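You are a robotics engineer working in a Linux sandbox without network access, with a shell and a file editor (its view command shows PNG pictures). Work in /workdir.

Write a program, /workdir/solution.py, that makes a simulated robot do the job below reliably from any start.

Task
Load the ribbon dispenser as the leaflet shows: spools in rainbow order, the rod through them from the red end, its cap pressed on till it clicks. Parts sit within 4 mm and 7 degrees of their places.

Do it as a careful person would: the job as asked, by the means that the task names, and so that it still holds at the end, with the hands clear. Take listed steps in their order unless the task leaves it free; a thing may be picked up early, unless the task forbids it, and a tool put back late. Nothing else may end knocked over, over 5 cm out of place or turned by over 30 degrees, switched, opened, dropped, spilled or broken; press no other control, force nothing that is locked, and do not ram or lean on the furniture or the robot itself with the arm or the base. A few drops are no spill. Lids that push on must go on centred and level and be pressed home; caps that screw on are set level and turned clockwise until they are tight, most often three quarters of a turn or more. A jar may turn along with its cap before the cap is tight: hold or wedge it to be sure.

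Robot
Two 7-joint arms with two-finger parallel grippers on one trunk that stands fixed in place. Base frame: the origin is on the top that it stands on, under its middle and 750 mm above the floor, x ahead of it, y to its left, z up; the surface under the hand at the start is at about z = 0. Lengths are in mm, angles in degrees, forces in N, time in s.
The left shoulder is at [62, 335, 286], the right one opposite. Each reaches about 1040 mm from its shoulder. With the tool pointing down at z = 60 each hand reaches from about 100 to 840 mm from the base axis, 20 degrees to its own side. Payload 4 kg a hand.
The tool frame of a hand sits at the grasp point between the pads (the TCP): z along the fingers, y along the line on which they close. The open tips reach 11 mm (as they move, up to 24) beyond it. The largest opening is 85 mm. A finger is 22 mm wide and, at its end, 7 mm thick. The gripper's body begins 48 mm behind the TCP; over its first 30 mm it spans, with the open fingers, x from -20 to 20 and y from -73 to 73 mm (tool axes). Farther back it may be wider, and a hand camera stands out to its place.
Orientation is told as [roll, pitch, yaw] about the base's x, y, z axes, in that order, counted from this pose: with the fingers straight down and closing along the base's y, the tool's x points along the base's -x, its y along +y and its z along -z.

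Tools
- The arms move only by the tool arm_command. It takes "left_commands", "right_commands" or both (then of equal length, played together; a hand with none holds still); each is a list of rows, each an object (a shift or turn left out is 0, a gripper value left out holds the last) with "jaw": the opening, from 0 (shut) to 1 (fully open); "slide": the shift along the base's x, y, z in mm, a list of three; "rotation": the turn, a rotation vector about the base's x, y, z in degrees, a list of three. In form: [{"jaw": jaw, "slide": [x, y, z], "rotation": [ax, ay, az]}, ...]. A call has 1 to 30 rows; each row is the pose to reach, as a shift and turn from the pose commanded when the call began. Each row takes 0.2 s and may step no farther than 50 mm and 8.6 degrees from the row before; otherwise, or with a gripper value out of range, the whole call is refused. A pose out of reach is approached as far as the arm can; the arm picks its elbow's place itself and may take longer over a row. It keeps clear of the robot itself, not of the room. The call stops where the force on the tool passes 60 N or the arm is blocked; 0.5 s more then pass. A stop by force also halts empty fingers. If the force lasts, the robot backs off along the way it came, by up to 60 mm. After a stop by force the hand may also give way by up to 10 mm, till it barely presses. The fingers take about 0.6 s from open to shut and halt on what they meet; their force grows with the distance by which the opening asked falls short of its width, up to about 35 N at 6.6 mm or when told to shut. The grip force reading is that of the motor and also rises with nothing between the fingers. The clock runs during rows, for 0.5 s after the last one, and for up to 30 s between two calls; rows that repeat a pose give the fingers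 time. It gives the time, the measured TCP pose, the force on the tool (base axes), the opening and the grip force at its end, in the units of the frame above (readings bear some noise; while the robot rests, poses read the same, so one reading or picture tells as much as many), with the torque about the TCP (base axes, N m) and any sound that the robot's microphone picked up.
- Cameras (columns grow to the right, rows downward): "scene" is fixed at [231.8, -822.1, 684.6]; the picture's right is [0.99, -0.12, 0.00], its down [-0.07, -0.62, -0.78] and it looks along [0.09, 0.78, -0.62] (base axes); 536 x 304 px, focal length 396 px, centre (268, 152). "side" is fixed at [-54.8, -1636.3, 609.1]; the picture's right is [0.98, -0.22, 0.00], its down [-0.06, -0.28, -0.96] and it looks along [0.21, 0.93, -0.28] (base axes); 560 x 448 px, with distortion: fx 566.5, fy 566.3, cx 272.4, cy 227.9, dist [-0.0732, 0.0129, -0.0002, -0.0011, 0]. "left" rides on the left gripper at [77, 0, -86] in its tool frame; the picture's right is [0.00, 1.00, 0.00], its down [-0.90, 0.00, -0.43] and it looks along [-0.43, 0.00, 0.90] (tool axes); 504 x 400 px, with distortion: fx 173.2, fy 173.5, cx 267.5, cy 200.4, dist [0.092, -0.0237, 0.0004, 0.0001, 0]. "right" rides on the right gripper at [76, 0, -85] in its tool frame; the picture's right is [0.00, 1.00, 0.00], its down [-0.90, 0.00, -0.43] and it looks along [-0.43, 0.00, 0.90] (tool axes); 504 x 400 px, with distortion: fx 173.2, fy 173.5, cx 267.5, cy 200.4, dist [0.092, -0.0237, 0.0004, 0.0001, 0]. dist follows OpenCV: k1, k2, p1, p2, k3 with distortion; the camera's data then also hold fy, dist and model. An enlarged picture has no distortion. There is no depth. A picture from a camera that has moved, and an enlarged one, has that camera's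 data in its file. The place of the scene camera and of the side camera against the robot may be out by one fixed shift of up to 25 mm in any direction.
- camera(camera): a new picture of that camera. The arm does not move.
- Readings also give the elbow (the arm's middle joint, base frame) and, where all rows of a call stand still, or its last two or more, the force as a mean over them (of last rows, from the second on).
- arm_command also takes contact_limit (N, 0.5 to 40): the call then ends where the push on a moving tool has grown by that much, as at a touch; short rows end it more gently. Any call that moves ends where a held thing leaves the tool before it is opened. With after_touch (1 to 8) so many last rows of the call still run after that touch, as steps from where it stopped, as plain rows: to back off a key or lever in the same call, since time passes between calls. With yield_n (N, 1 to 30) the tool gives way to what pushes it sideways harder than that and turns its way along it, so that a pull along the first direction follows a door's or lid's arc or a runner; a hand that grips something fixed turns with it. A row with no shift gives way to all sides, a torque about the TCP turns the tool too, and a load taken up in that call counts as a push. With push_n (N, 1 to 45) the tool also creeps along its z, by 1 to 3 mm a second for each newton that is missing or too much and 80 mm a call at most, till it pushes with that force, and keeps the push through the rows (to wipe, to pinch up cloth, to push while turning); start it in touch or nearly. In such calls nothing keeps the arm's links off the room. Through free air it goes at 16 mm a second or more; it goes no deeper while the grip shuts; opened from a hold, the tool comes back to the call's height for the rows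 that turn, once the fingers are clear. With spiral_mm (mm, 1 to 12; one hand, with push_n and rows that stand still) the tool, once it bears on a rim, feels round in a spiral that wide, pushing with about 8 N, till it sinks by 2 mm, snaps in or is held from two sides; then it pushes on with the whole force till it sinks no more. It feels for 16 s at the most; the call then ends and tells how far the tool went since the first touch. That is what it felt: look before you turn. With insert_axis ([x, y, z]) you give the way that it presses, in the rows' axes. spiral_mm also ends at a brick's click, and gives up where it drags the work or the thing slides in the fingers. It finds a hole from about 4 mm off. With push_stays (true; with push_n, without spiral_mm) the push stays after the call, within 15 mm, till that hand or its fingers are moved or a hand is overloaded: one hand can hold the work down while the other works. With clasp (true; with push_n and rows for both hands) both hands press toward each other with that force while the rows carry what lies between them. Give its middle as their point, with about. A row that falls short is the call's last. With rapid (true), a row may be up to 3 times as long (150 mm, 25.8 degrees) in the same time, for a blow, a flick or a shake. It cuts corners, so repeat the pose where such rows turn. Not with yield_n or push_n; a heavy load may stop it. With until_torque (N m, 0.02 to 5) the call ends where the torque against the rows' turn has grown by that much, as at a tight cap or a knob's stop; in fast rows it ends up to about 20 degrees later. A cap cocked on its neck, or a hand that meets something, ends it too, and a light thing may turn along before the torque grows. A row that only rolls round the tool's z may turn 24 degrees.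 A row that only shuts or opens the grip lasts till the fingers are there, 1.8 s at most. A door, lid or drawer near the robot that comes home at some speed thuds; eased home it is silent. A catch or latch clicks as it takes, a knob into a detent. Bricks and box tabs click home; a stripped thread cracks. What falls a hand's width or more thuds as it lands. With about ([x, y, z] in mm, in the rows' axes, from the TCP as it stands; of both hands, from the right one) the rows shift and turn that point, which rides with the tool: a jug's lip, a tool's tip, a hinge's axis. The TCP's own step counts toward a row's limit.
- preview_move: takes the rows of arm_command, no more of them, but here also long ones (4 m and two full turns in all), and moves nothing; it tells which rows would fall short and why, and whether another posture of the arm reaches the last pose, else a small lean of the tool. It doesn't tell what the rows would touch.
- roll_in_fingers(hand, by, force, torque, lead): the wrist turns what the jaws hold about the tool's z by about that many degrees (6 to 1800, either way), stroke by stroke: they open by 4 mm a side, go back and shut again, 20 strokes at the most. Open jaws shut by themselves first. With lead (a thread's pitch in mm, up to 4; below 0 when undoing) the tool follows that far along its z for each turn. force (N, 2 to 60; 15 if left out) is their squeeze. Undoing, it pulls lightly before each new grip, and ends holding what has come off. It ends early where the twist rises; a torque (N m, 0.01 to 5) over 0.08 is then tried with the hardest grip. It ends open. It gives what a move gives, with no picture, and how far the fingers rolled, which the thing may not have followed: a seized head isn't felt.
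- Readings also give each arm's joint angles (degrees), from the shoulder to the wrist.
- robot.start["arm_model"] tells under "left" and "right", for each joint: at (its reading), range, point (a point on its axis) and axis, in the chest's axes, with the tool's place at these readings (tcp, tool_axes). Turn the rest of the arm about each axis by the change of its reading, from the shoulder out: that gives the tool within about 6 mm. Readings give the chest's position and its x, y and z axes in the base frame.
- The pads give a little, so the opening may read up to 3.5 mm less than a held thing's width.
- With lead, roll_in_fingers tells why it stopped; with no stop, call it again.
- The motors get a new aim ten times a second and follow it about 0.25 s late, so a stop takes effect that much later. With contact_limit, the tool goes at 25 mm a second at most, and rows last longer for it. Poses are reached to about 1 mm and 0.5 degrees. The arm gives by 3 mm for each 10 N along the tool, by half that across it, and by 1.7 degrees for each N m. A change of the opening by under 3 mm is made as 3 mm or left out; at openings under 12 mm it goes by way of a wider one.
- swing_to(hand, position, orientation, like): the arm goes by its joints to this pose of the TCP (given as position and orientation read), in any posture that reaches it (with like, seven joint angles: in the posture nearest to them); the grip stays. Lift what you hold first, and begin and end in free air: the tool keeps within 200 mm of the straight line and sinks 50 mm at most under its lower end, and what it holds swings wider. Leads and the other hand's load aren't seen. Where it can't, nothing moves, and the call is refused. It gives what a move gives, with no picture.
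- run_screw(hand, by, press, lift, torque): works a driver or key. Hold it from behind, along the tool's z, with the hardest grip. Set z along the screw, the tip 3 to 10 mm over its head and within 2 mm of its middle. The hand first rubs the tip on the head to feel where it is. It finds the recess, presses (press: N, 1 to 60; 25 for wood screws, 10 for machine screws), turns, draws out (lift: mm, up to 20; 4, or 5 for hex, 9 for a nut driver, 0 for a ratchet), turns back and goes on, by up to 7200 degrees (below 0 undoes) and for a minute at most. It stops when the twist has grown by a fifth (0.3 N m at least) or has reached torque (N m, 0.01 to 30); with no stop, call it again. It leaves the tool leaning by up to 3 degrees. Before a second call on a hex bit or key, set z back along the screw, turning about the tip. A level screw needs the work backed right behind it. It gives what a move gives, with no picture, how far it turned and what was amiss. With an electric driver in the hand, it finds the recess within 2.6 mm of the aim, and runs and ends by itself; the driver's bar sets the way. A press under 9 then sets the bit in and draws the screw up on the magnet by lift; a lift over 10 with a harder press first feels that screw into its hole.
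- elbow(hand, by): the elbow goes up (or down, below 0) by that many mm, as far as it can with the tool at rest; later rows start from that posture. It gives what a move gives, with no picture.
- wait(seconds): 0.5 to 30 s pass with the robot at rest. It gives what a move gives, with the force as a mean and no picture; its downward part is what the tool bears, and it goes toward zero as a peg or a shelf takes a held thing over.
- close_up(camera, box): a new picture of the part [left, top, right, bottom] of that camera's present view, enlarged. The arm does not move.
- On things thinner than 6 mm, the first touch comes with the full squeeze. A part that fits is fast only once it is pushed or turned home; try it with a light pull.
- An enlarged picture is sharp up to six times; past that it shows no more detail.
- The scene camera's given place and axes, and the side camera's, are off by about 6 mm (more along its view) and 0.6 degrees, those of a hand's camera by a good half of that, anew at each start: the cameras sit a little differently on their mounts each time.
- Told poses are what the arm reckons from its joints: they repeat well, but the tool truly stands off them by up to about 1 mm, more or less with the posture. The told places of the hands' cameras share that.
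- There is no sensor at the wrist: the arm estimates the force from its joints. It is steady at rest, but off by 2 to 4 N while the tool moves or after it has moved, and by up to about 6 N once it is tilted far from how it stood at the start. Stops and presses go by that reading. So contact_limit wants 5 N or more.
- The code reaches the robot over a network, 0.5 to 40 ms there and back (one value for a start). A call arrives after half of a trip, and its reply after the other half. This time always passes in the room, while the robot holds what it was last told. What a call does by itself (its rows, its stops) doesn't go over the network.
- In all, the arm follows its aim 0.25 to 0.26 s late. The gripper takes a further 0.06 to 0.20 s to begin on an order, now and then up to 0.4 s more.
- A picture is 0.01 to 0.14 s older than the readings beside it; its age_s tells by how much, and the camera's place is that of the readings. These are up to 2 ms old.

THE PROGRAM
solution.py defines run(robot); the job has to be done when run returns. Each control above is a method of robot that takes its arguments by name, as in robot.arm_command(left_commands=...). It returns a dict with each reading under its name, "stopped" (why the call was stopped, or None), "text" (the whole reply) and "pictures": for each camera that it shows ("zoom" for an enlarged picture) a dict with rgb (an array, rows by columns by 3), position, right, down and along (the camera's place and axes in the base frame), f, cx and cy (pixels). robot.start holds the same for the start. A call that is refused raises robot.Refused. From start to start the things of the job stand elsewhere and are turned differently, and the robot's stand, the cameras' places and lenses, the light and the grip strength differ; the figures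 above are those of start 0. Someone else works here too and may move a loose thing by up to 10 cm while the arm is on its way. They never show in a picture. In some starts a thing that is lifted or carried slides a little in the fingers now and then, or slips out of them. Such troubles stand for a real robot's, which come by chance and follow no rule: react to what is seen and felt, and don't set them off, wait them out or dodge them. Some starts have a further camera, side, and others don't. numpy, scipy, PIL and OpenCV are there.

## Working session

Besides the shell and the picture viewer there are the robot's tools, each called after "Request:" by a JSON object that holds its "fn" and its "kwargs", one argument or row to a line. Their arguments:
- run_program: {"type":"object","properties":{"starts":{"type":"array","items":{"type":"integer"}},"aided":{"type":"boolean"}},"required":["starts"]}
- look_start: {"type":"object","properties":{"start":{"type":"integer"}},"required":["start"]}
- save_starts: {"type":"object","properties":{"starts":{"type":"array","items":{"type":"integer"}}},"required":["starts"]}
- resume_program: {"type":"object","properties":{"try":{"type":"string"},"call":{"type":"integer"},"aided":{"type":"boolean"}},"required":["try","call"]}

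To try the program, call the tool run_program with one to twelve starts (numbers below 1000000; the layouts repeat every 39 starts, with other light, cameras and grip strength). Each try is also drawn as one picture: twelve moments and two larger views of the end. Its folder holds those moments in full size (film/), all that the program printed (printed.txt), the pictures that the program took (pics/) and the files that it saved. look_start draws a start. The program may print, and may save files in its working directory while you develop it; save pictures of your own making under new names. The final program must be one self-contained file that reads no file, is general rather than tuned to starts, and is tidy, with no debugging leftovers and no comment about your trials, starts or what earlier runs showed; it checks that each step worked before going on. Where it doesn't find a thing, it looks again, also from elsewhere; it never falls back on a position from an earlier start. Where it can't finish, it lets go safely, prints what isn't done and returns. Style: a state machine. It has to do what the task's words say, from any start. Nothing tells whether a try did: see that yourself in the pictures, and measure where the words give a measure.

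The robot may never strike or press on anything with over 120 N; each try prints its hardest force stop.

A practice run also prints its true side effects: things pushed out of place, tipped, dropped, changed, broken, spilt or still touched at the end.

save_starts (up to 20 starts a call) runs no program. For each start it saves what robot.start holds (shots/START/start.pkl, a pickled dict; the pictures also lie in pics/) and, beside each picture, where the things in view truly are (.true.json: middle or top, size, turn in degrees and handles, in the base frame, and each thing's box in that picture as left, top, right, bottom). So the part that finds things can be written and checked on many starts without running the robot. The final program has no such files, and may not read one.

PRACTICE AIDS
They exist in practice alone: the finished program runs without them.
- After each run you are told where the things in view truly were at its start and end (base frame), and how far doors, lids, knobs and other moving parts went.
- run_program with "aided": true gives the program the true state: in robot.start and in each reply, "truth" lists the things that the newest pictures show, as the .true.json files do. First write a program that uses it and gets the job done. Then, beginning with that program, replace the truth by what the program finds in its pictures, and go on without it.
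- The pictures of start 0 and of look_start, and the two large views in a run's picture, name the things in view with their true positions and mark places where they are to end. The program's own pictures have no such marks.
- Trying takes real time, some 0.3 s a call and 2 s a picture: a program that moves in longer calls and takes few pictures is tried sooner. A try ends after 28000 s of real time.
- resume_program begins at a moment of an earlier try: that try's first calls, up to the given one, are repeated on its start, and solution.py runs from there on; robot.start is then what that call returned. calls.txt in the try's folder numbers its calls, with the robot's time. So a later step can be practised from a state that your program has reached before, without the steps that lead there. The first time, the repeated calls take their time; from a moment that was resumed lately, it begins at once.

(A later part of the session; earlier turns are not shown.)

View /workdir/tmp/m.png

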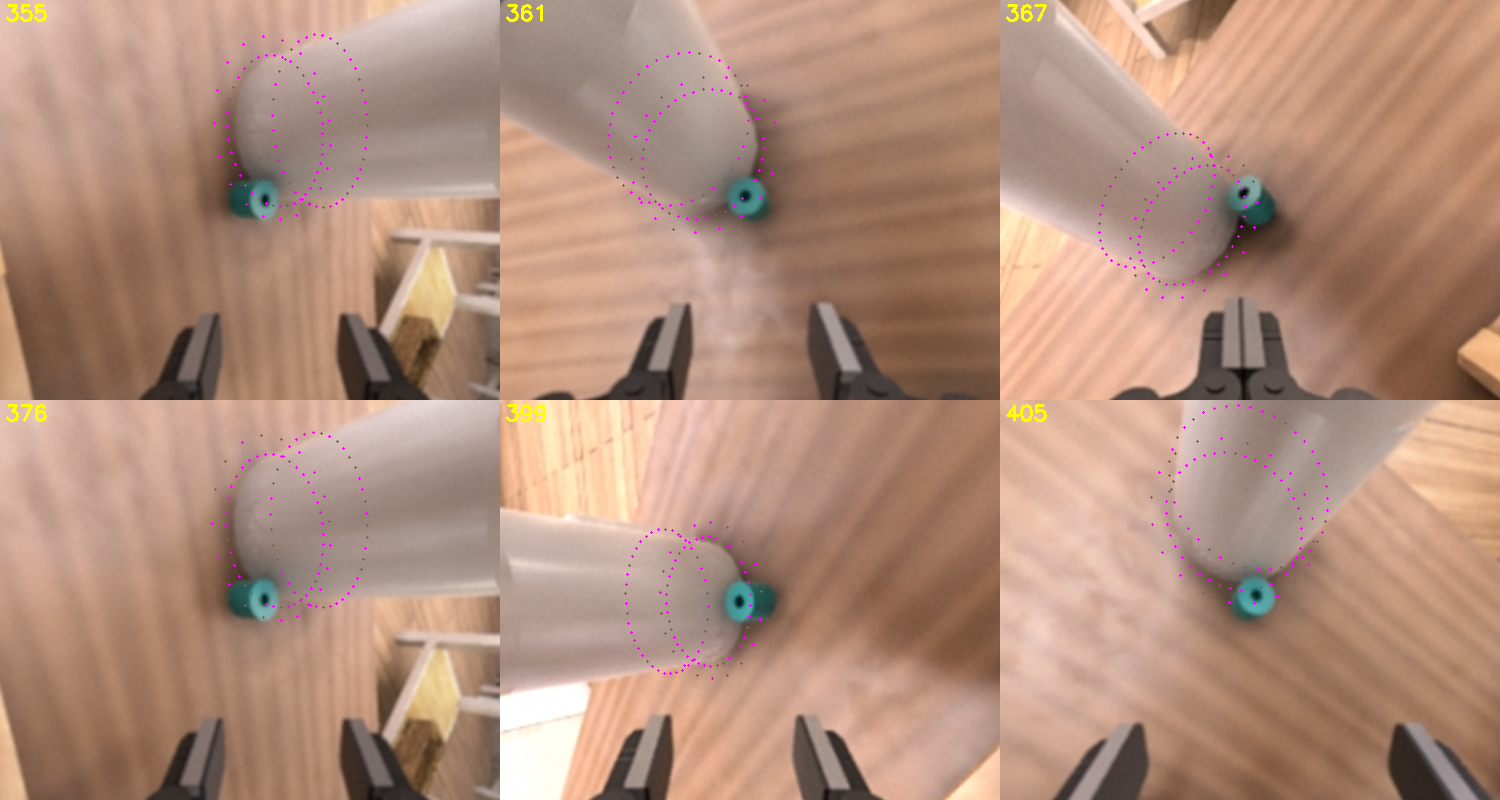

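```bash
cd /workdir && wc -l src/*.py && cat build.sh && cat src/e_planner.py
```

```text
   271 src/a_shapes.py
   272 src/b_picture.py
   163 src/c_finding.py
   203 src/d_arms.py
   352 src/e_planner.py
   451 src/f_eyes.py
   307 src/g_tactics.py
   470 src/h_job.py
  2489 total
#!/bin/bash
# build.sh [extra files]: concatenates the parts into solution.py
cd /workdir; cat src/[a-z]_*.py "$@" > solution.py; python -c "import ast;ast.parse(open('solution.py').read())"; wc -l solution.py
# ------------------------------------------------------------------ the room

class Room:
    """The things found so far, and the ground that was seen to be bare table.

    Where no bare table was seen, something unknown stands: a low thing if the patch
    is small, else one of any height.
    """
    CELL, CORNER, CELLS, LOW = 10.0, np.array([-400.0, -1000.0]), (170, 190), 170.0

    def __init__(self):
        self.things = {}
        self.lost = set()  # things that are no longer where they were last seen
        self.fitted = {}   # the poses, in the dispenser's frame, of the parts that sit in it
        self.stood = [np.zeros(3)]  # places where things have stood, so surely on the table
        self.spots = grid(self.CORNER, self.CELLS, self.CELL)
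        self.bare = np.zeros(self.CELLS, bool)
        self.margins = np.zeros((*self.CELLS, 2), np.float32)

    def others(self, *names):
        return [thing for name, thing in self.things.items()
                if name not in names and name not in self.lost]

    def knows(self, name):
        return name in self.things and name not in self.lost

    def put(self, name, pose):
        """Notes where a thing is; what sits in the dispenser moves along with it."""
        if name not in self.things:
            self.stood.append(pose[:3, 3])
        self.things[name] = Thing(name, pose)
        self.lost.discard(name)
        self.fitted.pop(name, None)
        if name == "dispenser":
            self.things.update({part: Thing(part, pose @ seat) for part, seat in self.fitted.items()})

    def fit(self, name, seat):
        self.put(name, self.things["dispenser"].pose @ seat)
        self.fitted[name] = seat

    def lose(self, name):
        self.lost.add(name)
        self.fitted.pop(name, None)

    def travel_left(self, rod):
        """How far a rod has yet to go, if its tip is in the dispenser; else None."""
        if "dispenser" not in self.things:
            return None
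        knob, tip = local(self.things["dispenser"].pose, placed(rod.pose, [0 * Z, ROD_TIP * Z]))
        threaded = tip[0] > max(-END_OUTSIDE, knob[0]) and np.hypot(tip[1], tip[2] - HOLE_HEIGHT) < 9
        return HOMES["rod"][0, 3] - knob[0] if threaded else None

    def lodged(self, name):
        """Whether a part sticks in the dispenser, so that it is where the dispenser is."""
        if name == "rod":
            return self.travel_left(self.things[name]) is not None
        return name in RAINBOW and distance(self.things[name].pose,
                                            self.things["dispenser"].pose @ HOMES[name]) < 2 * PERCH

    def imagined(self):
        """A copy in which things can be moved for planning."""
        room = copy(self)
        room.things, room.lost, room.fitted = dict(self.things), set(self.lost), dict(self.fitted)
        return room

    def remove(self, name):
        self.things.pop(name, None)
        self.fitted.pop(name, None)

    def on_table(self, spots):
        return inside_hull(np.array(self.stood), spots, 0)

    def clear(self, cells):
        """Notes cells as free of anything unknown."""
        self.bare |= cells
        free = ndimage.binary_opening(self.bare, np.ones((3, 3)))
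        for thing in self.things.values():
            free |= thing.distances(self.spots + 8 * Z) < (10 if thing.name == "leaflet" else 25)
        patches = ndimage.label(~ndimage.binary_closing(free, np.ones((3, 3))))[0]
        areas = np.bincount(patches.ravel())[patches]
        for level, largest in enumerate((12, 250)):
            free = (patches == 0) | (areas <= largest)
            self.margins[..., level] = self.CELL * (ndimage.distance_transform_edt(free)
                                                    - ndimage.distance_transform_edt(~free))

    def margin(self, points):
        """How far points lie from low unknown things, and from tall ones."""
        cells = (points[..., :2] - self.CORNER) / self.CELL
        return np.moveaxis(lookup(self.margins, cells[..., ::-1]), -1, 0)

    def unknown_gaps(self, centres, radii):
        low, tall = self.margin(centres)
        return np.minimum(np.maximum(low, centres[..., 2] - self.LOW), tall) - radii - 5

    def gaps(self, sets, things, robot_balls):
        """For each set of balls, its gaps to the table, the unknown, the robot and each thing."""
        centres, radii = sets[..., :3], sets[..., 3]
        gaps = [(centres[..., 2] - radii).min(axis=1), self.unknown_gaps(centres, radii).min(axis=1),
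                ball_gaps(sets, robot_balls) - 12]
        for thing in things:
            corners = placed(thing.pose, thing.shape.corners)
            near = centres[..., 2] - radii < corners[:, 2].max() + 50
            spread = radii[near][:, None] + 50
            near[near] = np.all((centres[near] > corners.min(axis=0) - spread)
                                & (centres[near] < corners.max(axis=0) + spread), axis=1)
            each = np.full(radii.shape, 50.0)
            each[near] = thing.distances(centres[near]) - radii[near]
            gaps.append(each.min(axis=1))
        return np.column_stack(gaps)


# ------------------------------------------------------------------ planning

# A route is a few tool poses that are joined by straight moves, with the load that
# it is meant for. An option holds an arm's postures for the first and the last pose.
Route = namedtuple("Route", "poses cost load")
Option = namedtuple("Option", "cost arm route posture last")


def route_by(pose, *shifts, cost=0.0, load=None):
    """The route through a pose shifted in each of these ways, or to the pose alone."""
    return Route([shifted(pose, shift) for shift in shifts or (0,)], cost, load)


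def travel(start, end):
    """The cost of going from one posture to another."""
    return np.abs(end - start).max(axis=-1) / 70


def best_first(options):
    return sorted(options, key=lambda option: option.cost + travel(option.arm.posture, option.posture))


def dearer(options, extra):
    return [option._replace(cost=option.cost + extra) for option in options]


def stops_along(routes, spacing):
    """The same number of poses along each route, about that far apart."""
    keys = np.array([route.poses for route in routes]).swapaxes(0, 1)
    stops = [keys[0]]
    for a, b in zip(keys, keys[1:]):
        shift = b[:, :3, 3] - a[:, :3, 3]
        twist = Rotation.from_matrix(b[:, :3, :3] @ a[:, :3, :3].swapaxes(1, 2)).as_rotvec(degrees=True)
        count = int(np.linalg.norm(np.hstack([shift, 3 * twist]), axis=1).max() / spacing) + 1
        stops += [make_pose(a[:, :3, 3] + shift * share, turn(twist * share) @ a[:, :3, :3])
                  for share in (np.arange(count) + 1) / count]
    return np.stack(stops, axis=1)


class Planner:
    """Chooses postures for routes, and leads the arms there without touching anything."""
    BERTHS = 22.0, 9.0  # how far a path keeps from things: by choice, and at the least

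    def __init__(self, room, arms):
        self.room, self.arms, self.rng = room, arms, np.random.default_rng(0)
        self.trodden = {arm: arm.posture[None] for arm in arms}  # postures on the latest paths

    @staticmethod
    def robot_around(arm, other_balls=None):
        """The balls of the robot that an arm has to keep clear of."""
        parts = MAST, arm.other.chain.column, arm.other.claim, other_balls
        return np.vstack([part for part in parts if part is not None])

    def options(self, arm, routes, filling, things, other_balls=None):
        """The routes that a hand of this filling can go, each in its best postures, best first."""
        if not routes:
            return []
        around = self.robot_around(arm, other_balls)
        hands = placed_balls(stops_along(routes, 14), filling)
        gaps = self.room.gaps(hands.reshape(len(routes), -1, 4), things,
                              np.vstack([around, arm.chain.column]))
        costs = ([route.cost for route in routes] + 3 * np.exp(-gaps[:, 1:3] / 30).sum(axis=1)
                 + 4 * np.exp(-gaps[:, 3:].clip(-9) / 6).sum(axis=1))
        free = np.flatnonzero(gaps.min(axis=1) > 0.3)
        if not len(free):
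            return []
        stops = stops_along([routes[i] for i in free], 60)
        index, swivel, postures = arm.chain.solve(stops[:, 0])
        strain, first = np.zeros(len(index)), None
        for k in range(stops.shape[1]):
            if not len(index):
                return []
            postures, fine = arm.chain.follow(postures, stops[index, k])
            first = postures if first is None else first
            leeway = arm.chain.leeway(postures)
            links = arm.chain.link_balls(arm.chain.forward(postures)[1])
            gaps = self.room.gaps(links, things, around).clip(-9)
            straight = np.abs(postures[:, 1::2])
            strain = np.maximum(strain, 4 * np.exp(-leeway.clip(0) / 10).sum(axis=1)
                                + 3 * np.exp(-straight / 12).sum(axis=1)
                                + 3 * np.exp(-gaps[:, :3] / 30).sum(axis=1))
            fine &= (leeway.min(axis=1) > 7) & (gaps.min(axis=1) > 5) & (straight[:, 1] > 15)
            index, swivel, postures, first, strain = (
                part[fine] for part in (index, swivel, postures, first, strain))
        total = costs[free[index]] + strain + (swivel / 45) ** 2
        return [Option(total[i], arm, routes[free[index[i]]], first[i], postures[i])
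                for i in np.argsort(total + travel(arm.posture, first))[:40]]

    def gaps(self, arm, postures, around):
        """The gaps of a whole arm in each posture, the last one to the arm itself."""
        body = arm.body(postures)
        upper, hand = body[:, :5], body[:, 14:]
        own = np.linalg.norm(upper[:, :, None, :3] - hand[:, None, :, :3], axis=3) - hand[:, None, :, 3]
        own = np.minimum(own.min(axis=(1, 2)) - 52, ball_gaps(body[:, 7:], arm.chain.column))
        return np.column_stack([self.room.gaps(body, self.room.others(), around), own])

    @staticmethod
    def between(start, end):
        return np.linspace(start, end, int(np.abs(end - start).max() / 2.5) + 3)

    def waypoints(self, arm, ends):
        """Postures that a path may lead through: above either end, strewn between, or trodden."""
        poses = arm.chain.forward(ends)[0]
        points, raised = [], ends
        for rise in range(50, 251, 50):
            raised, fine = arm.chain.follow(raised, shifted(poses, rise * Z))
            points.append(raised[fine])
        anchors = np.vstack([ends, *points])
        picks = anchors[self.rng.integers(len(anchors), size=(2, 240))]
        share = self.rng.uniform(size=(240, 7))
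        noise = self.rng.normal(size=(240, 7)) * self.rng.uniform(3, 40, (240, 1))
        strewn = picks[0] * share + picks[1] * (1 - share) + noise
        points = np.vstack([*points, strewn, self.trodden[arm]])
        return points[(arm.chain.leeway(points).min(axis=1) > 9) & (points[:, 3] > 20)]

    def path(self, arm, goal, around):
        """Postures that lead to the goal by straight lines of the joints, or None."""
        paths = (self.path_with(berth, arm, goal, around) for berth in self.BERTHS)
        return next((path for path in paths if path is not None), None)

    def path_with(self, berth, arm, goal, around):
        ends = np.array([arm.posture, goal])
        end_gaps, end_places = self.gaps(arm, ends, around), arm.chain.forward(ends)[0][:, :3, 3]

        def passable(postures):
            """Near either end the arm may be as close to things as it is there."""
            away = cdist(arm.chain.forward(postures)[0][:, :3, 3], end_places)
            needed = (end_gaps - 4 + 0.12 * away[..., None]).min(axis=1).clip(None, berth)
            return np.all(self.gaps(arm, postures, around) >= needed, axis=1)

        if end_gaps[1, 2] < 0:
            return None
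        if passable(self.between(*ends)).all():
            return ends
        points = self.waypoints(arm, ends)
        points = np.vstack([ends, points[passable(points)]])
        heights = arm.chain.forward(points)[0][:, 2, 3].clip(250) - 250
        lengths = (cdist(points, points, "chebyshev") + 0.3 * cdist(points, points) + 25
                   + 0.1 * (heights + heights[:, None]))
        checked = set()
        for _ in range(250):
            before = dijkstra(lengths, indices=1, return_predecessors=True)[1]
            if before[0] < 0:
                break
            chain = [0]
            while chain[-1] != 1:
                chain.append(before[chain[-1]])
            for a, b in zip(chain, chain[1:]):
                if (a, b) not in checked and not passable(self.between(points[a], points[b])).all():
                    lengths[a, b] = lengths[b, a] = np.inf
                    break
                checked.add((a, b))
            else:
                self.trodden[arm] = np.vstack([self.trodden[arm][-40:], points[chain[1:-1]]])
                return points[chain]
        return None

    def swing(self, arm, start, end):
        """Swings along one line of a path, in parts where the tool would stray or the arm refuses."""
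        places = arm.chain.forward(self.between(start, end))[0][:, :3, 3]
        stray = np.linalg.norm(places - np.linspace(places[0], places[-1], len(places)), axis=1)
        short = np.abs(end - start).max() < 20
        if short or (stray.max() < 130 and places[:, 2].min() > places[[0, -1], 2].min() - 25):
            try:
                reply = arm.swing(end)
            except arm.robot.Refused:
                reply = arm.glide(arm.chain.forward(end[None])[0][0]) if short else None
            if reply:
                if reply["stopped"]:
                    raise Setback(reply["stopped"])
                return
        self.swing(arm, start, (start + end) / 2)
        self.swing(arm, (start + end) / 2, end)

    def lead(self, arm, goal):
        """Leads an arm to a posture around the other arm; tells whether there was a way."""
        path = self.path(arm, goal, self.robot_around(arm, arm.other.body()[0]))
        for start, end in zip(path, path[1:]) if path is not None else ():
            if np.abs(end - start).max() > 0.5:
                self.swing(arm, start, end)
        return path is not None

    def make_way(self, arm, swept):
        """Takes an arm out of the space that the other one is about to sweep."""
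        if arm.claim is not None or ball_gaps(arm.body(), swept)[0] > 50:
            return
        foot, routes = arm.chain.shoulder * (1, 1, 0), []
        for out, (reach, height, lean), roll in product(
                circle(1, 0, 18), ((300, 200, 0), (300, 330, 0), (220, 280, -0.4), (420, 330, 0)),
                (-90, 0, 90)):
            pose = aimed(foot + out * reach + height * Z, out * lean - Z, turn(roll * Z) @ out)
            routes.append(route_by(pose, cost=angle(out, X + 0.6 * unit(foot)) / 20))
        rests = self.options(arm, routes, arm.filling(), self.room.others(), swept)
        for rest in rests[::4]:
            if self.lead(arm, rest.posture):
                return

    def shared_space(self):
        """The balls of the space over the dispenser, where an idle arm would fence the other in."""
        space = balls(lattice((-120, 0, 120), (0,), (80, 200)), 90)
        return [placed_balls(thing.pose, space) for thing in self.room.others() if thing.name == "dispenser"]

    def part_arms(self):
        """Takes the arms out of the shared space and well away from each other."""
        for arm in self.arms * 2:
            self.make_way(arm, np.vstack([arm.other.body()[0] + (0, 0, 0, 60), *self.shared_space()]))

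    def reach(self, options):
        """Leads an arm to the start of the best option that it can get to, and returns that."""
        tried = []
        for option in options:
            arm = option.arm
            if len(tried) == 8:
                break
            if any(arm is old.arm and travel(old.posture, option.posture) < 0.4 for old in tried):
                continue
            tried.append(option)
            path = self.path(arm, option.posture, self.robot_around(arm))
            if path is None:
                continue
            path = [*path, option.last]
            postures = np.vstack([self.between(a, b)[::-3] for a, b in zip(path, path[1:])])
            swept = arm.body(postures).reshape(-1, 4)
            for space in (self.shared_space(), []):
                self.make_way(arm.other, np.vstack([swept[swept[:, 3] > 14], *space]))
            if self.lead(arm, option.posture):
                return option
        raise NoWay("no arm has a free way there")

    def reach_both(self, first, second):
        """Leads both arms to their options, in an order that fences neither of them in."""
        for one, other in ((first, second), (second, first)):
            one.arm.claim = other.arm.claim = None
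            with suppress(NoWay):
                for option in (one, other):
                    self.reach([option])
                    option.arm.claim = option.arm.body()[0]
                return
        raise NoWay("the arms are in each other's way")
```

```bash
cd /workdir && cat src/h_job.py
```

```text
# ---------------------------------------------------------- the state machine

def snapped(heard):
    return "snap" in heard or "click" in heard


class Job:
    """Each state does one step, checks that it worked, and returns the next state."""
    PATIENCE = {"decide": 200, "search": 30, "recover": 20}  # visits to a state for one part

    def __init__(self, robot):
        self.robot, self.room = robot, Room()
        self.arms = Arm(robot, "left"), Arm(robot, "right")
        self.arms[0].other, self.arms[1].other = self.arms[::-1]
        self.tactics = Tactics(self.room, self.arms)
        self.planner = self.tactics.planner
        self.eyes = Eyes(robot, self.room, self.arms, self.planner)
        self.part, self.visits = STEPS[0], Counter()
        self.inspected = set()  # the parts that have been checked in the dispenser as a whole
        self.regrip = False     # whether the held part is to be laid down and taken anew
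        self.stuck = False      # whether the dispenser has proved to stand badly for this part
        self.carryings = []     # the options for moving it

    def run(self):
        state = self.survey
        while state:
            name = state.__name__
            self.visits[name, self.part] += 1
            if self.visits[name, self.part] > self.PATIENCE.get(name, 12):
                state = self.give_up
            try:
                state = state()
            except (Setback, self.robot.Refused) as trouble:
                print(f"{name} ({self.part}): {trouble}")
                if name in ("seat", "aim", "thread", "brace", "press"):
                    self.visits["failure", self.part] += 1
                    self.regrip = self.visits["failure", self.part] % 2 == 0
                state = self.untangle if isinstance(trouble, NoWay) else self.recover

    @property
    def holder(self):
        return next((arm for arm in self.arms if arm.load), None)

    @property
    def dispenser(self):
        return self.room.things["dispenser"].pose

    def missing(self):
        held = self.holder and self.holder.load.name
        return [name for name in ("dispenser", *STEPS) if not self.room.knows(name) and name != held]

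    def unchecked(self):
        """The fitted spools, and the cap, that have yet to be seen at their homes."""
        return [name for name in self.room.fitted if name not in {"rod", *self.inspected}]

    def awkward(self, options):
        """Whether the held part had better be laid down and taken anew."""
        return not options or (options[0].cost > HARD and not self.visits["set_down", self.part])

    def short_of_home(self, arm, left):
        """The pose of the tool that holds the rod or the cap in line, with so far left to go."""
        name = arm.load.name
        home = self.tactics.home(name)
        return tool_for(arm.pose, arm.load, shifted(home, (left if name == "cap" else -left) * home[:3, 2]))

    # Looking and deciding

    def survey(self):
        """Looks over the table from several sides, which also calibrates both cameras."""
        for arm in self.arms:
            self.eyes.notice(self.eyes.first[arm.name])
        for arm in self.arms:
            for ahead, aside in ((450, 0.7), (220, 0.4), (420, 0.0)):
                spot = np.array([[ahead, aside * arm.chain.shoulder[1], 0]])
                with suppress(Setback):
                    self.eyes.look_from(self.eyes.views([arm], spot, sight_lines((0, 20, 35)), (360, 300)))
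        return self.decide

    def decide(self):
        self.part = next((name for name in STEPS if name not in self.room.fitted), None)
        holder = self.holder
        if self.missing():
            return self.search
        if self.eyes.label_votes < 1.5 and not self.room.fitted:
            return self.find_label
        if holder and (holder.load.name != self.part or self.regrip):
            return self.set_down
        if self.part in ("rod", None) and not holder and self.unchecked():
            return self.inspect
        if self.part is None:
            return self.finish
        if not holder:
            return self.arrange
        if self.part == "rod":
            return self.aim if self.room.travel_left(holder.carried) is None else self.thread
        return self.brace if self.part == "cap" else self.seat

    def search(self):
        """Looks for what is missing, beginning where it was last seen."""
        name = self.missing()[0]
        near = self.room.things[name].position * (1, 1, 0) if name in self.room.things else 330 * X
        if not self.eyes.explore(near):
            self.eyes.lose(name)
            raise Setback(f"not found: {', '.join(self.missing())}")
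        return self.decide

    def find_label(self):
        """Looks at a side of the dispenser; its label tells which end is the red one."""
        views = []
        for side in (-1, 1):
            face = placed(self.dispenser, lattice((-35, 35), (side * (SIDE_OUTSIDE + 1),), (17,)))
            lines = [line for line in sight_lines((35, 50), 16)
                     if -side * line @ self.dispenser[:3, 1] > 0.45]
            views += dearer(self.eyes.views(self.arms, face, lines, (240, 320), self.room.others()), side)
        self.eyes.look_from(best_first(views))
        return self.decide

    def inspect(self):
        """Checks that the fitted parts are at their homes, if it can be from the side."""
        unchecked = self.unchecked()
        tops = np.array([self.tactics.home(name)[:3, 3] + (25 if name in RAINBOW else 13) * Z
                         for name in unchecked])
        views = self.eyes.views(self.arms, tops, sight_lines((0, 20, 38), 12), (200, 260),
                                [self.room.things["dispenser"]])
        _, picture = self.eyes.look_from(looking_along(views, tops.mean(axis=0), self.dispenser[:3, 1]))
        if "dispenser" in self.eyes.confirmed:
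            self.eyes.refer(picture)
            self.inspected |= {name for name in unchecked if self.check_home(picture, name)}
        return self.decide

    def check_home(self, picture, name):
        """Tells whether a part is at its home, and notes it as loose if it is seen not to be."""
        if "rod" not in self.room.fitted and self.eyes.rides_high(picture, name):
            self.room.put(name, shifted(self.tactics.home(name), PERCH * Z))
            return False
        at_home = self.eyes.at_home(picture, name)
        if at_home is False:
            self.eyes.lose(name)
        return at_home

    def sight_dispenser(self, arm):
        """A picture that shows the dispenser, if need be with the hand drawn back a little."""
        picture = self.eyes.look(arm)
        back = 65 * unit((arm.pose @ arm.mount)[:3, 1] * (1, 1, 0)) + 30 * Z
        if "dispenser" not in self.eyes.confirmed and self.room.knows("dispenser"):
            if self.planner.options(arm, [route_by(arm.pose, 0, back)], arm.filling(),
                                    self.room.others(), arm.other.body()[0]):
                arm.move(shifted(arm.pose, back))
                picture = self.eyes.look(arm)
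        if "dispenser" not in self.eyes.confirmed:
            self.eyes.lose("dispenser")
            raise Setback("the dispenser is not in sight")
        return self.eyes.refer(picture)

    # Taking and leaving

    def close_on(self, option):
        """From above a thing, finds it anew and grips it; tells whether it was still there."""
        arm, load = option.arm, option.route.load
        name, planned = load.name, option.route.poses[1]
        arm.set_gap(width_of(load) + OPEN_BY)
        self.eyes.look(arm)
        if name in self.eyes.confirmed and self.eyes.moves[name] > 1:
            self.eyes.examine(arm, name)
        witness = "dispenser" if name not in self.eyes.confirmed and self.room.lodged(name) else name
        if witness not in self.eyes.confirmed:
            self.eyes.lose(witness)
        if not self.room.knows(witness) or not self.room.knows(name):
            return False
        tool = tool_for(planned, load, self.room.things[name].pose)
        shift, twist = difference(planned, tool)
        route = route_by(tool, HOVER * upward(tool), 0)
        things = self.room.others(name, *(self.room.fitted if name == "dispenser" else ()))
        if (np.linalg.norm(shift) > 20 or np.linalg.norm(twist) > 12
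                or not self.planner.options(arm, [route], jaws(load, OPEN_BY), things)):
            return False
        arm.move(shifted(tool, 35 * upward(tool)))
        arm.move(tool, contact_limit=10)
        arm.set_gap(0)
        if abs(arm.gap - width_of(load)) > 3.5:
            self.eyes.lose(name)
            raise Setback(f"the fingers closed to {arm.gap:.0f} mm")
        return True

    def check_grip(self, arm):
        """Gives a load up for lost if the fingers no longer hold it."""
        name = arm.load.name
        if abs(arm.gap - width_of(arm.load)) > 5:
            self.room.put(name, arm.carried.pose)
            self.eyes.lose(name)
            arm.load = None
            raise Setback("it has slipped out of the fingers")

    def let_go(self, arm, wider=OPEN_BY):
        """Opens the fingers, notes where their load stays, and lifts the hand away."""
        if arm.load:
            self.room.put(arm.load.name, arm.carried.pose)
        arm.load = arm.claim = None
        arm.set_gap(max(arm.gap, 24) + wider)
        arm.move(shifted(arm.pose, 25 * upward(arm.pose)), shifted(arm.pose, HOVER * upward(arm.pose)))

    def fetch(self):
        self.regrip = False
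        option = self.planner.reach(self.tactics.fetchings(self.part))
        if self.close_on(option):
            arm = option.arm
            arm.load = option.route.load
            self.room.remove(self.part)
            if self.part != "rod" or self.room.travel_left(arm.carried) is None:
                arm.move(shifted(arm.pose, HOVER * Z))
                self.check_grip(arm)
        return self.decide

    def lay_down(self, options):
        option = self.planner.reach(options)
        arm, name = option.arm, option.arm.load.name
        self.check_grip(arm)
        pose = option.route.poses[1] @ option.route.load.pose
        picture = self.eyes.look(arm)
        if name != "rod":
            with suppress(Setback):
                self.eyes.measure_load(arm, picture)
        tool = tool_for(arm.pose, arm.load, pose)
        arm.move(shifted(tool, 30 * Z))
        arm.glide(shifted(tool, -2 * Z), contact_limit=8)
        self.let_go(arm)
        self.room.put(name, shifted(pose, -placed(pose, SHAPES[name].corners)[:, 2].min() * Z))

    def set_down(self):
        """Lays a part down so that it can be taken by the other hand or in another way."""
        self.lay_down(self.tactics.set_downs(self.holder))
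        self.stuck = self.visits["set_down", self.part] % 2 == 0
        return self.decide

    def arrange(self):
        """Decides whether the dispenser stands well for the steps that are due."""
        steps = ("rod", "cap") if self.part == "rod" else (self.part,)
        effort = np.inf if self.stuck else self.tactics.effort(self.dispenser, steps)
        self.carryings = self.tactics.relocations(steps, effort - 6) if effort > HARD else []
        self.stuck = False
        return self.relocate if self.carryings else self.fetch

    def relocate(self):
        """Carries the dispenser to where the arms can work on it."""
        option = self.planner.reach(self.carryings)
        arm, load = option.arm, option.route.load
        swept = placed_balls(stops_along([option.route], 60)[0] @ load.pose, DISPENSER.filling)
        self.planner.make_way(arm.other, swept.reshape(-1, 4) + (0, 0, 30, 30))
        if self.close_on(option):
            *_, above, down, _ = option.route.poses
            way = Route([arm.pose, shifted(arm.pose, above[:3, 3] - down[:3, 3]), above], 0, load)
            for pose in stops_along([way], 80)[0, 1:]:
                if abs(arm.gap - width_of(load)) < 5:
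                    arm.move(pose, step=15)
                    self.room.put("dispenser", arm.pose @ load.pose)
            arm.glide(shifted(arm.pose, down[:3, 3] - above[:3, 3]), contact_limit=8)
            self.room.put("dispenser", aimed((arm.pose @ load.pose)[:3, 3] * (1, 1, 0), Z,
                                             self.dispenser[:3, 0]))
            self.let_go(arm)
            self.eyes.look(arm)
            self.inspected = set()
        return self.decide

    # The spools

    def seat(self):
        arm, name = self.holder, self.part
        options = self.tactics.seatings(arm, arm.load)
        if self.awkward(options):
            return self.set_down
        above = self.planner.reach(options).route.poses[0]
        self.check_grip(arm)
        self.eyes.measure_load(arm, self.sight_dispenser(arm))
        tool = tool_for(above, arm.load, self.tactics.home(name))
        if (distance(above, shifted(tool, HOVER * Z)) > 20 or angle(above[:3, 2], tool[:3, 2]) > 10
                or self.tactics.release_rise(tool, arm.load) > HIGHEST_RISE + 0.5):
            return self.decide
        self.lower_into_slot(arm, tool)
        self.let_go(arm, LOOSEN_BY)
        self.room.fit(name, HOMES[name])
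        picture = self.eyes.look(arm)
        if "dispenser" in self.eyes.confirmed:
            self.check_home(self.eyes.refer(picture), name)
        return self.decide

    def lower_into_slot(self, arm, tool):
        """Lowers a spool towards its seat; where it touches down early, tries a little aside."""
        height = arm.pose[2, 3]
        for aside in (0, 2.5, -2.5, 4.5, -4.5):
            goal = shifted(tool, aside * self.dispenser[:3, 0])
            rise = self.tactics.release_rise(goal, arm.load)
            if rise < HIGHEST_RISE + 1:
                arm.move(shifted(goal, (height - goal[2, 3]) * Z))
                arm.glide(shifted(goal, rise * Z), contact_limit=8)
                self.check_grip(arm)
                if distance(arm.pose, shifted(goal, rise * Z)) < 3:
                    return
                height = arm.pose[2, 3] + 8
        raise Setback("the spool does not go down into its slot")

    # The rod

    def claim_rod_way(self, arm):
        """Keeps the other arm out of the space that this one needs to bring the rod home."""
        home = tool_for(arm.pose, arm.load, self.tactics.home("rod"))
        postures = [arm.posture[None]]
        for pose in stops_along([Route([arm.pose, home], 0, None)], 50)[0]:
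            postures.append(arm.chain.follow(postures[-1], pose[None])[0])
        arm.claim = arm.body(np.vstack(postures)).reshape(-1, 4)

    def aim(self):
        """Brings the rod's tip before the first hole, as measured by the other hand's camera."""
        arm = self.holder
        options = self.tactics.threadings(arm, arm.load)
        if self.awkward(options):
            return self.set_down
        self.planner.reach(options)
        self.check_grip(arm)
        self.claim_rod_way(arm)
        before, pictures, wanted = self.dispenser, [], Z
        points = np.vstack([placed(arm.carried.pose, [(ROD_TIP - 70) * Z, ROD_TIP * Z]),
                            placed(before, lattice((-END_OUTSIDE, 0), (0,), (65,)))])
        for _ in range(2):
            views = self.eyes.views([arm.other], points, sight_lines((0, 20, 40, 55), 12), (220, 290))
            self.eyes.look_from(looking_along(views, points[1], wanted))
            if "dispenser" not in self.eyes.confirmed or distance(before, self.dispenser) > 20:
                arm.claim = None
                return self.decide
            pictures.append(self.eyes.refer(self.eyes.close_up(arm.other, points, 45)))
            wanted = unit(np.cross(pictures[0].eye - points[1], arm.carried.axis))
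        self.eyes.measure_held_rod(arm, pictures)
        tool = self.short_of_home(arm, ROD_TRAVEL)
        arm.move(shifted(tool, 20 * Z), tool)
        expected, load = arm.carried.pose, arm.load
        self.eyes.measure_held_rod(arm, [self.eyes.refer(self.eyes.close_up(arm.other, points, 45))])
        if np.linalg.norm(local(expected, placed(arm.carried.pose, [ROD_TIP * Z]))[0, :2]) > 4.5:
            raise Setback("the rod has shifted in the fingers")
        arm.load = load
        return self.thread

    def thread(self):
        """Pushes the rod home in stages; the dispenser slides along if the tip is caught.

        The knob is kept a little high: on the first hole's edge, a low one would lever the tip up.
        """
        arm, catches = self.holder, 0
        left = self.room.travel_left(arm.carried) or ROD_TRAVEL
        while left > 0:
            before, stage = self.dispenser, next(stage for stage in ROD_STAGES if stage < left)
            rise = (1.3 + 1.2 * catches) * min((ROD_TRAVEL - stage) / 160, 1)
            goal = shifted(self.short_of_home(arm, stage), rise * Z)
            arm.glide(goal, contact_limit=12)
            self.check_grip(arm)
            self.eyes.look(arm.other)
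            pushed = local(before, self.dispenser[:3, 3])[0]
            seen = self.room.knows("dispenser")
            if seen and distance(arm.pose, goal) < 6 and (pushed < 5 or stage < 0):
                left = stage
                continue
            catches, left = catches + 1, (self.room.travel_left(arm.carried) or ROD_TRAVEL) + 15
            if catches > 3 or left > ROD_STAGES[0] or not seen:
                arm.move(self.short_of_home(arm, ROD_TRAVEL), contact_limit=12)
                self.inspected = set()
                raise Setback("the rod's tip was caught")
            arm.move(self.short_of_home(arm, left), contact_limit=12)
        self.let_go(arm)
        self.room.fit("rod", HOMES["rod"])
        return self.decide

    # The cap

    def brace(self):
        """Takes hold of the knob, so that the rod stays when the cap is pressed on."""
        pairs = self.tactics.cappings(self.holder, self.holder.load)
        if self.awkward([press for press, _ in pairs]):
            return self.set_down
        press, brace = pairs[(self.visits["brace", "cap"] - 1) % len(pairs)]
        self.planner.reach_both(press, brace)
        self.check_grip(press.arm)
        if not self.close_on(brace):
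            raise Setback("the knob is not where it was")
        slack = max(self.room.travel_left(self.room.things["rod"]), 0)
        brace.arm.move(shifted(brace.arm.pose, slack * self.dispenser[:3, 0]))
        self.room.fit("rod", HOMES["rod"])
        return self.press

    def press(self):
        """Presses the cap onto the rod's tip until the microphone hears it snap."""
        arm = self.holder
        self.sight_dispenser(arm)
        before = self.short_of_home(arm, CAP_TRAVEL + 8)
        arm.move(shifted(before, 40 * Z), before)
        self.check_grip(arm)
        end = placed(self.dispenser, lattice((END_OUTSIDE, 60), (-40, 40), (0, 57)))
        picture = self.eyes.close_up(arm, np.vstack([end, placed(arm.carried.pose, CAP.corners)]))
        self.eyes.measure_load(arm, self.eyes.refer(picture))
        arm.move(self.short_of_home(arm, 18))
        idle, inward, heard = arm.force, -self.dispenser[:3, 0], ""
        for push in (26, 6, 6, 5, 5, 5):
            heard += str(arm.glide(shifted(arm.pose, push * inward), step=2, contact_limit=35).get("heard"))
            if snapped(heard) or (idle - arm.force) @ inward > 34:
                break
        for _ in range(2):
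            arm.glide(shifted(arm.pose, GIVE * ((arm.force - idle) @ inward) * inward), step=4)
        if not snapped(heard):
            self.draw_cap_off(arm)
        self.let_go(arm)
        self.let_go(arm.other)
        self.room.fit("cap", HOMES["cap"])
        self.inspected = set()
        return self.decide

    def draw_cap_off(self, arm):
        """Tries an unheard cap with a light pull, and starts afresh unless it holds."""
        start = arm.pose
        arm.glide(self.short_of_home(arm, CAP_TRAVEL), step=2, contact_limit=9)
        if distance(arm.pose, start) > 16:
            raise Setback("the cap has not snapped on")
        arm.glide(start, step=4)

    # Trouble and the end

    def recover(self):
        """Frees the hands from whatever they were at, so that the next try starts afresh."""
        for arm in self.arms:
            arm.claim = None
            if arm.load:
                with suppress(Setback):
                    self.check_grip(arm)
            if arm.pose[2, 3] < 90:
                if arm.load and not (arm.load.name == "rod" and self.room.travel_left(arm.carried)):
                    arm.glide(shifted(arm.pose, HOVER * Z))
                else:
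                    self.let_go(arm)
        return self.decide

    def untangle(self):
        """Takes the arms apart and looks round, which may show ground to be free that was unseen."""
        self.recover()
        self.planner.part_arms()
        for arm in self.arms:
            self.eyes.look(arm)
        self.stuck = self.visits["untangle", self.part] % 4 == 0
        loose = self.part not in (None, "rod", *self.room.fitted) and self.room.knows(self.part)
        return self.study if loose else self.decide

    def study(self):
        """Takes a close look at a part that cannot be taken as it seems to lie."""
        top = self.room.things[self.part].position + 20 * Z
        views = self.eyes.views(self.arms, top[None], sight_lines((0, 25, 45)), (150, 220),
                                self.room.others(self.part))
        with suppress(NoWay):
            arm, _ = self.eyes.look_from(views)
            if self.part in self.eyes.confirmed:
                self.eyes.examine(arm, self.part)
        return self.decide

    def give_up(self):
        with suppress(Setback, self.robot.Refused):
            self.recover()
            if self.holder:
                self.lay_down(self.tactics.set_downs(self.holder, for_good=True))
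        print("Not done:", ", ".join(name for name in STEPS if name not in self.room.fitted))

    def finish(self):
        print("Done: the spools are in rainbow order, the rod is through them and its cap is on.")


def run(robot):
    Job(robot).run()
```

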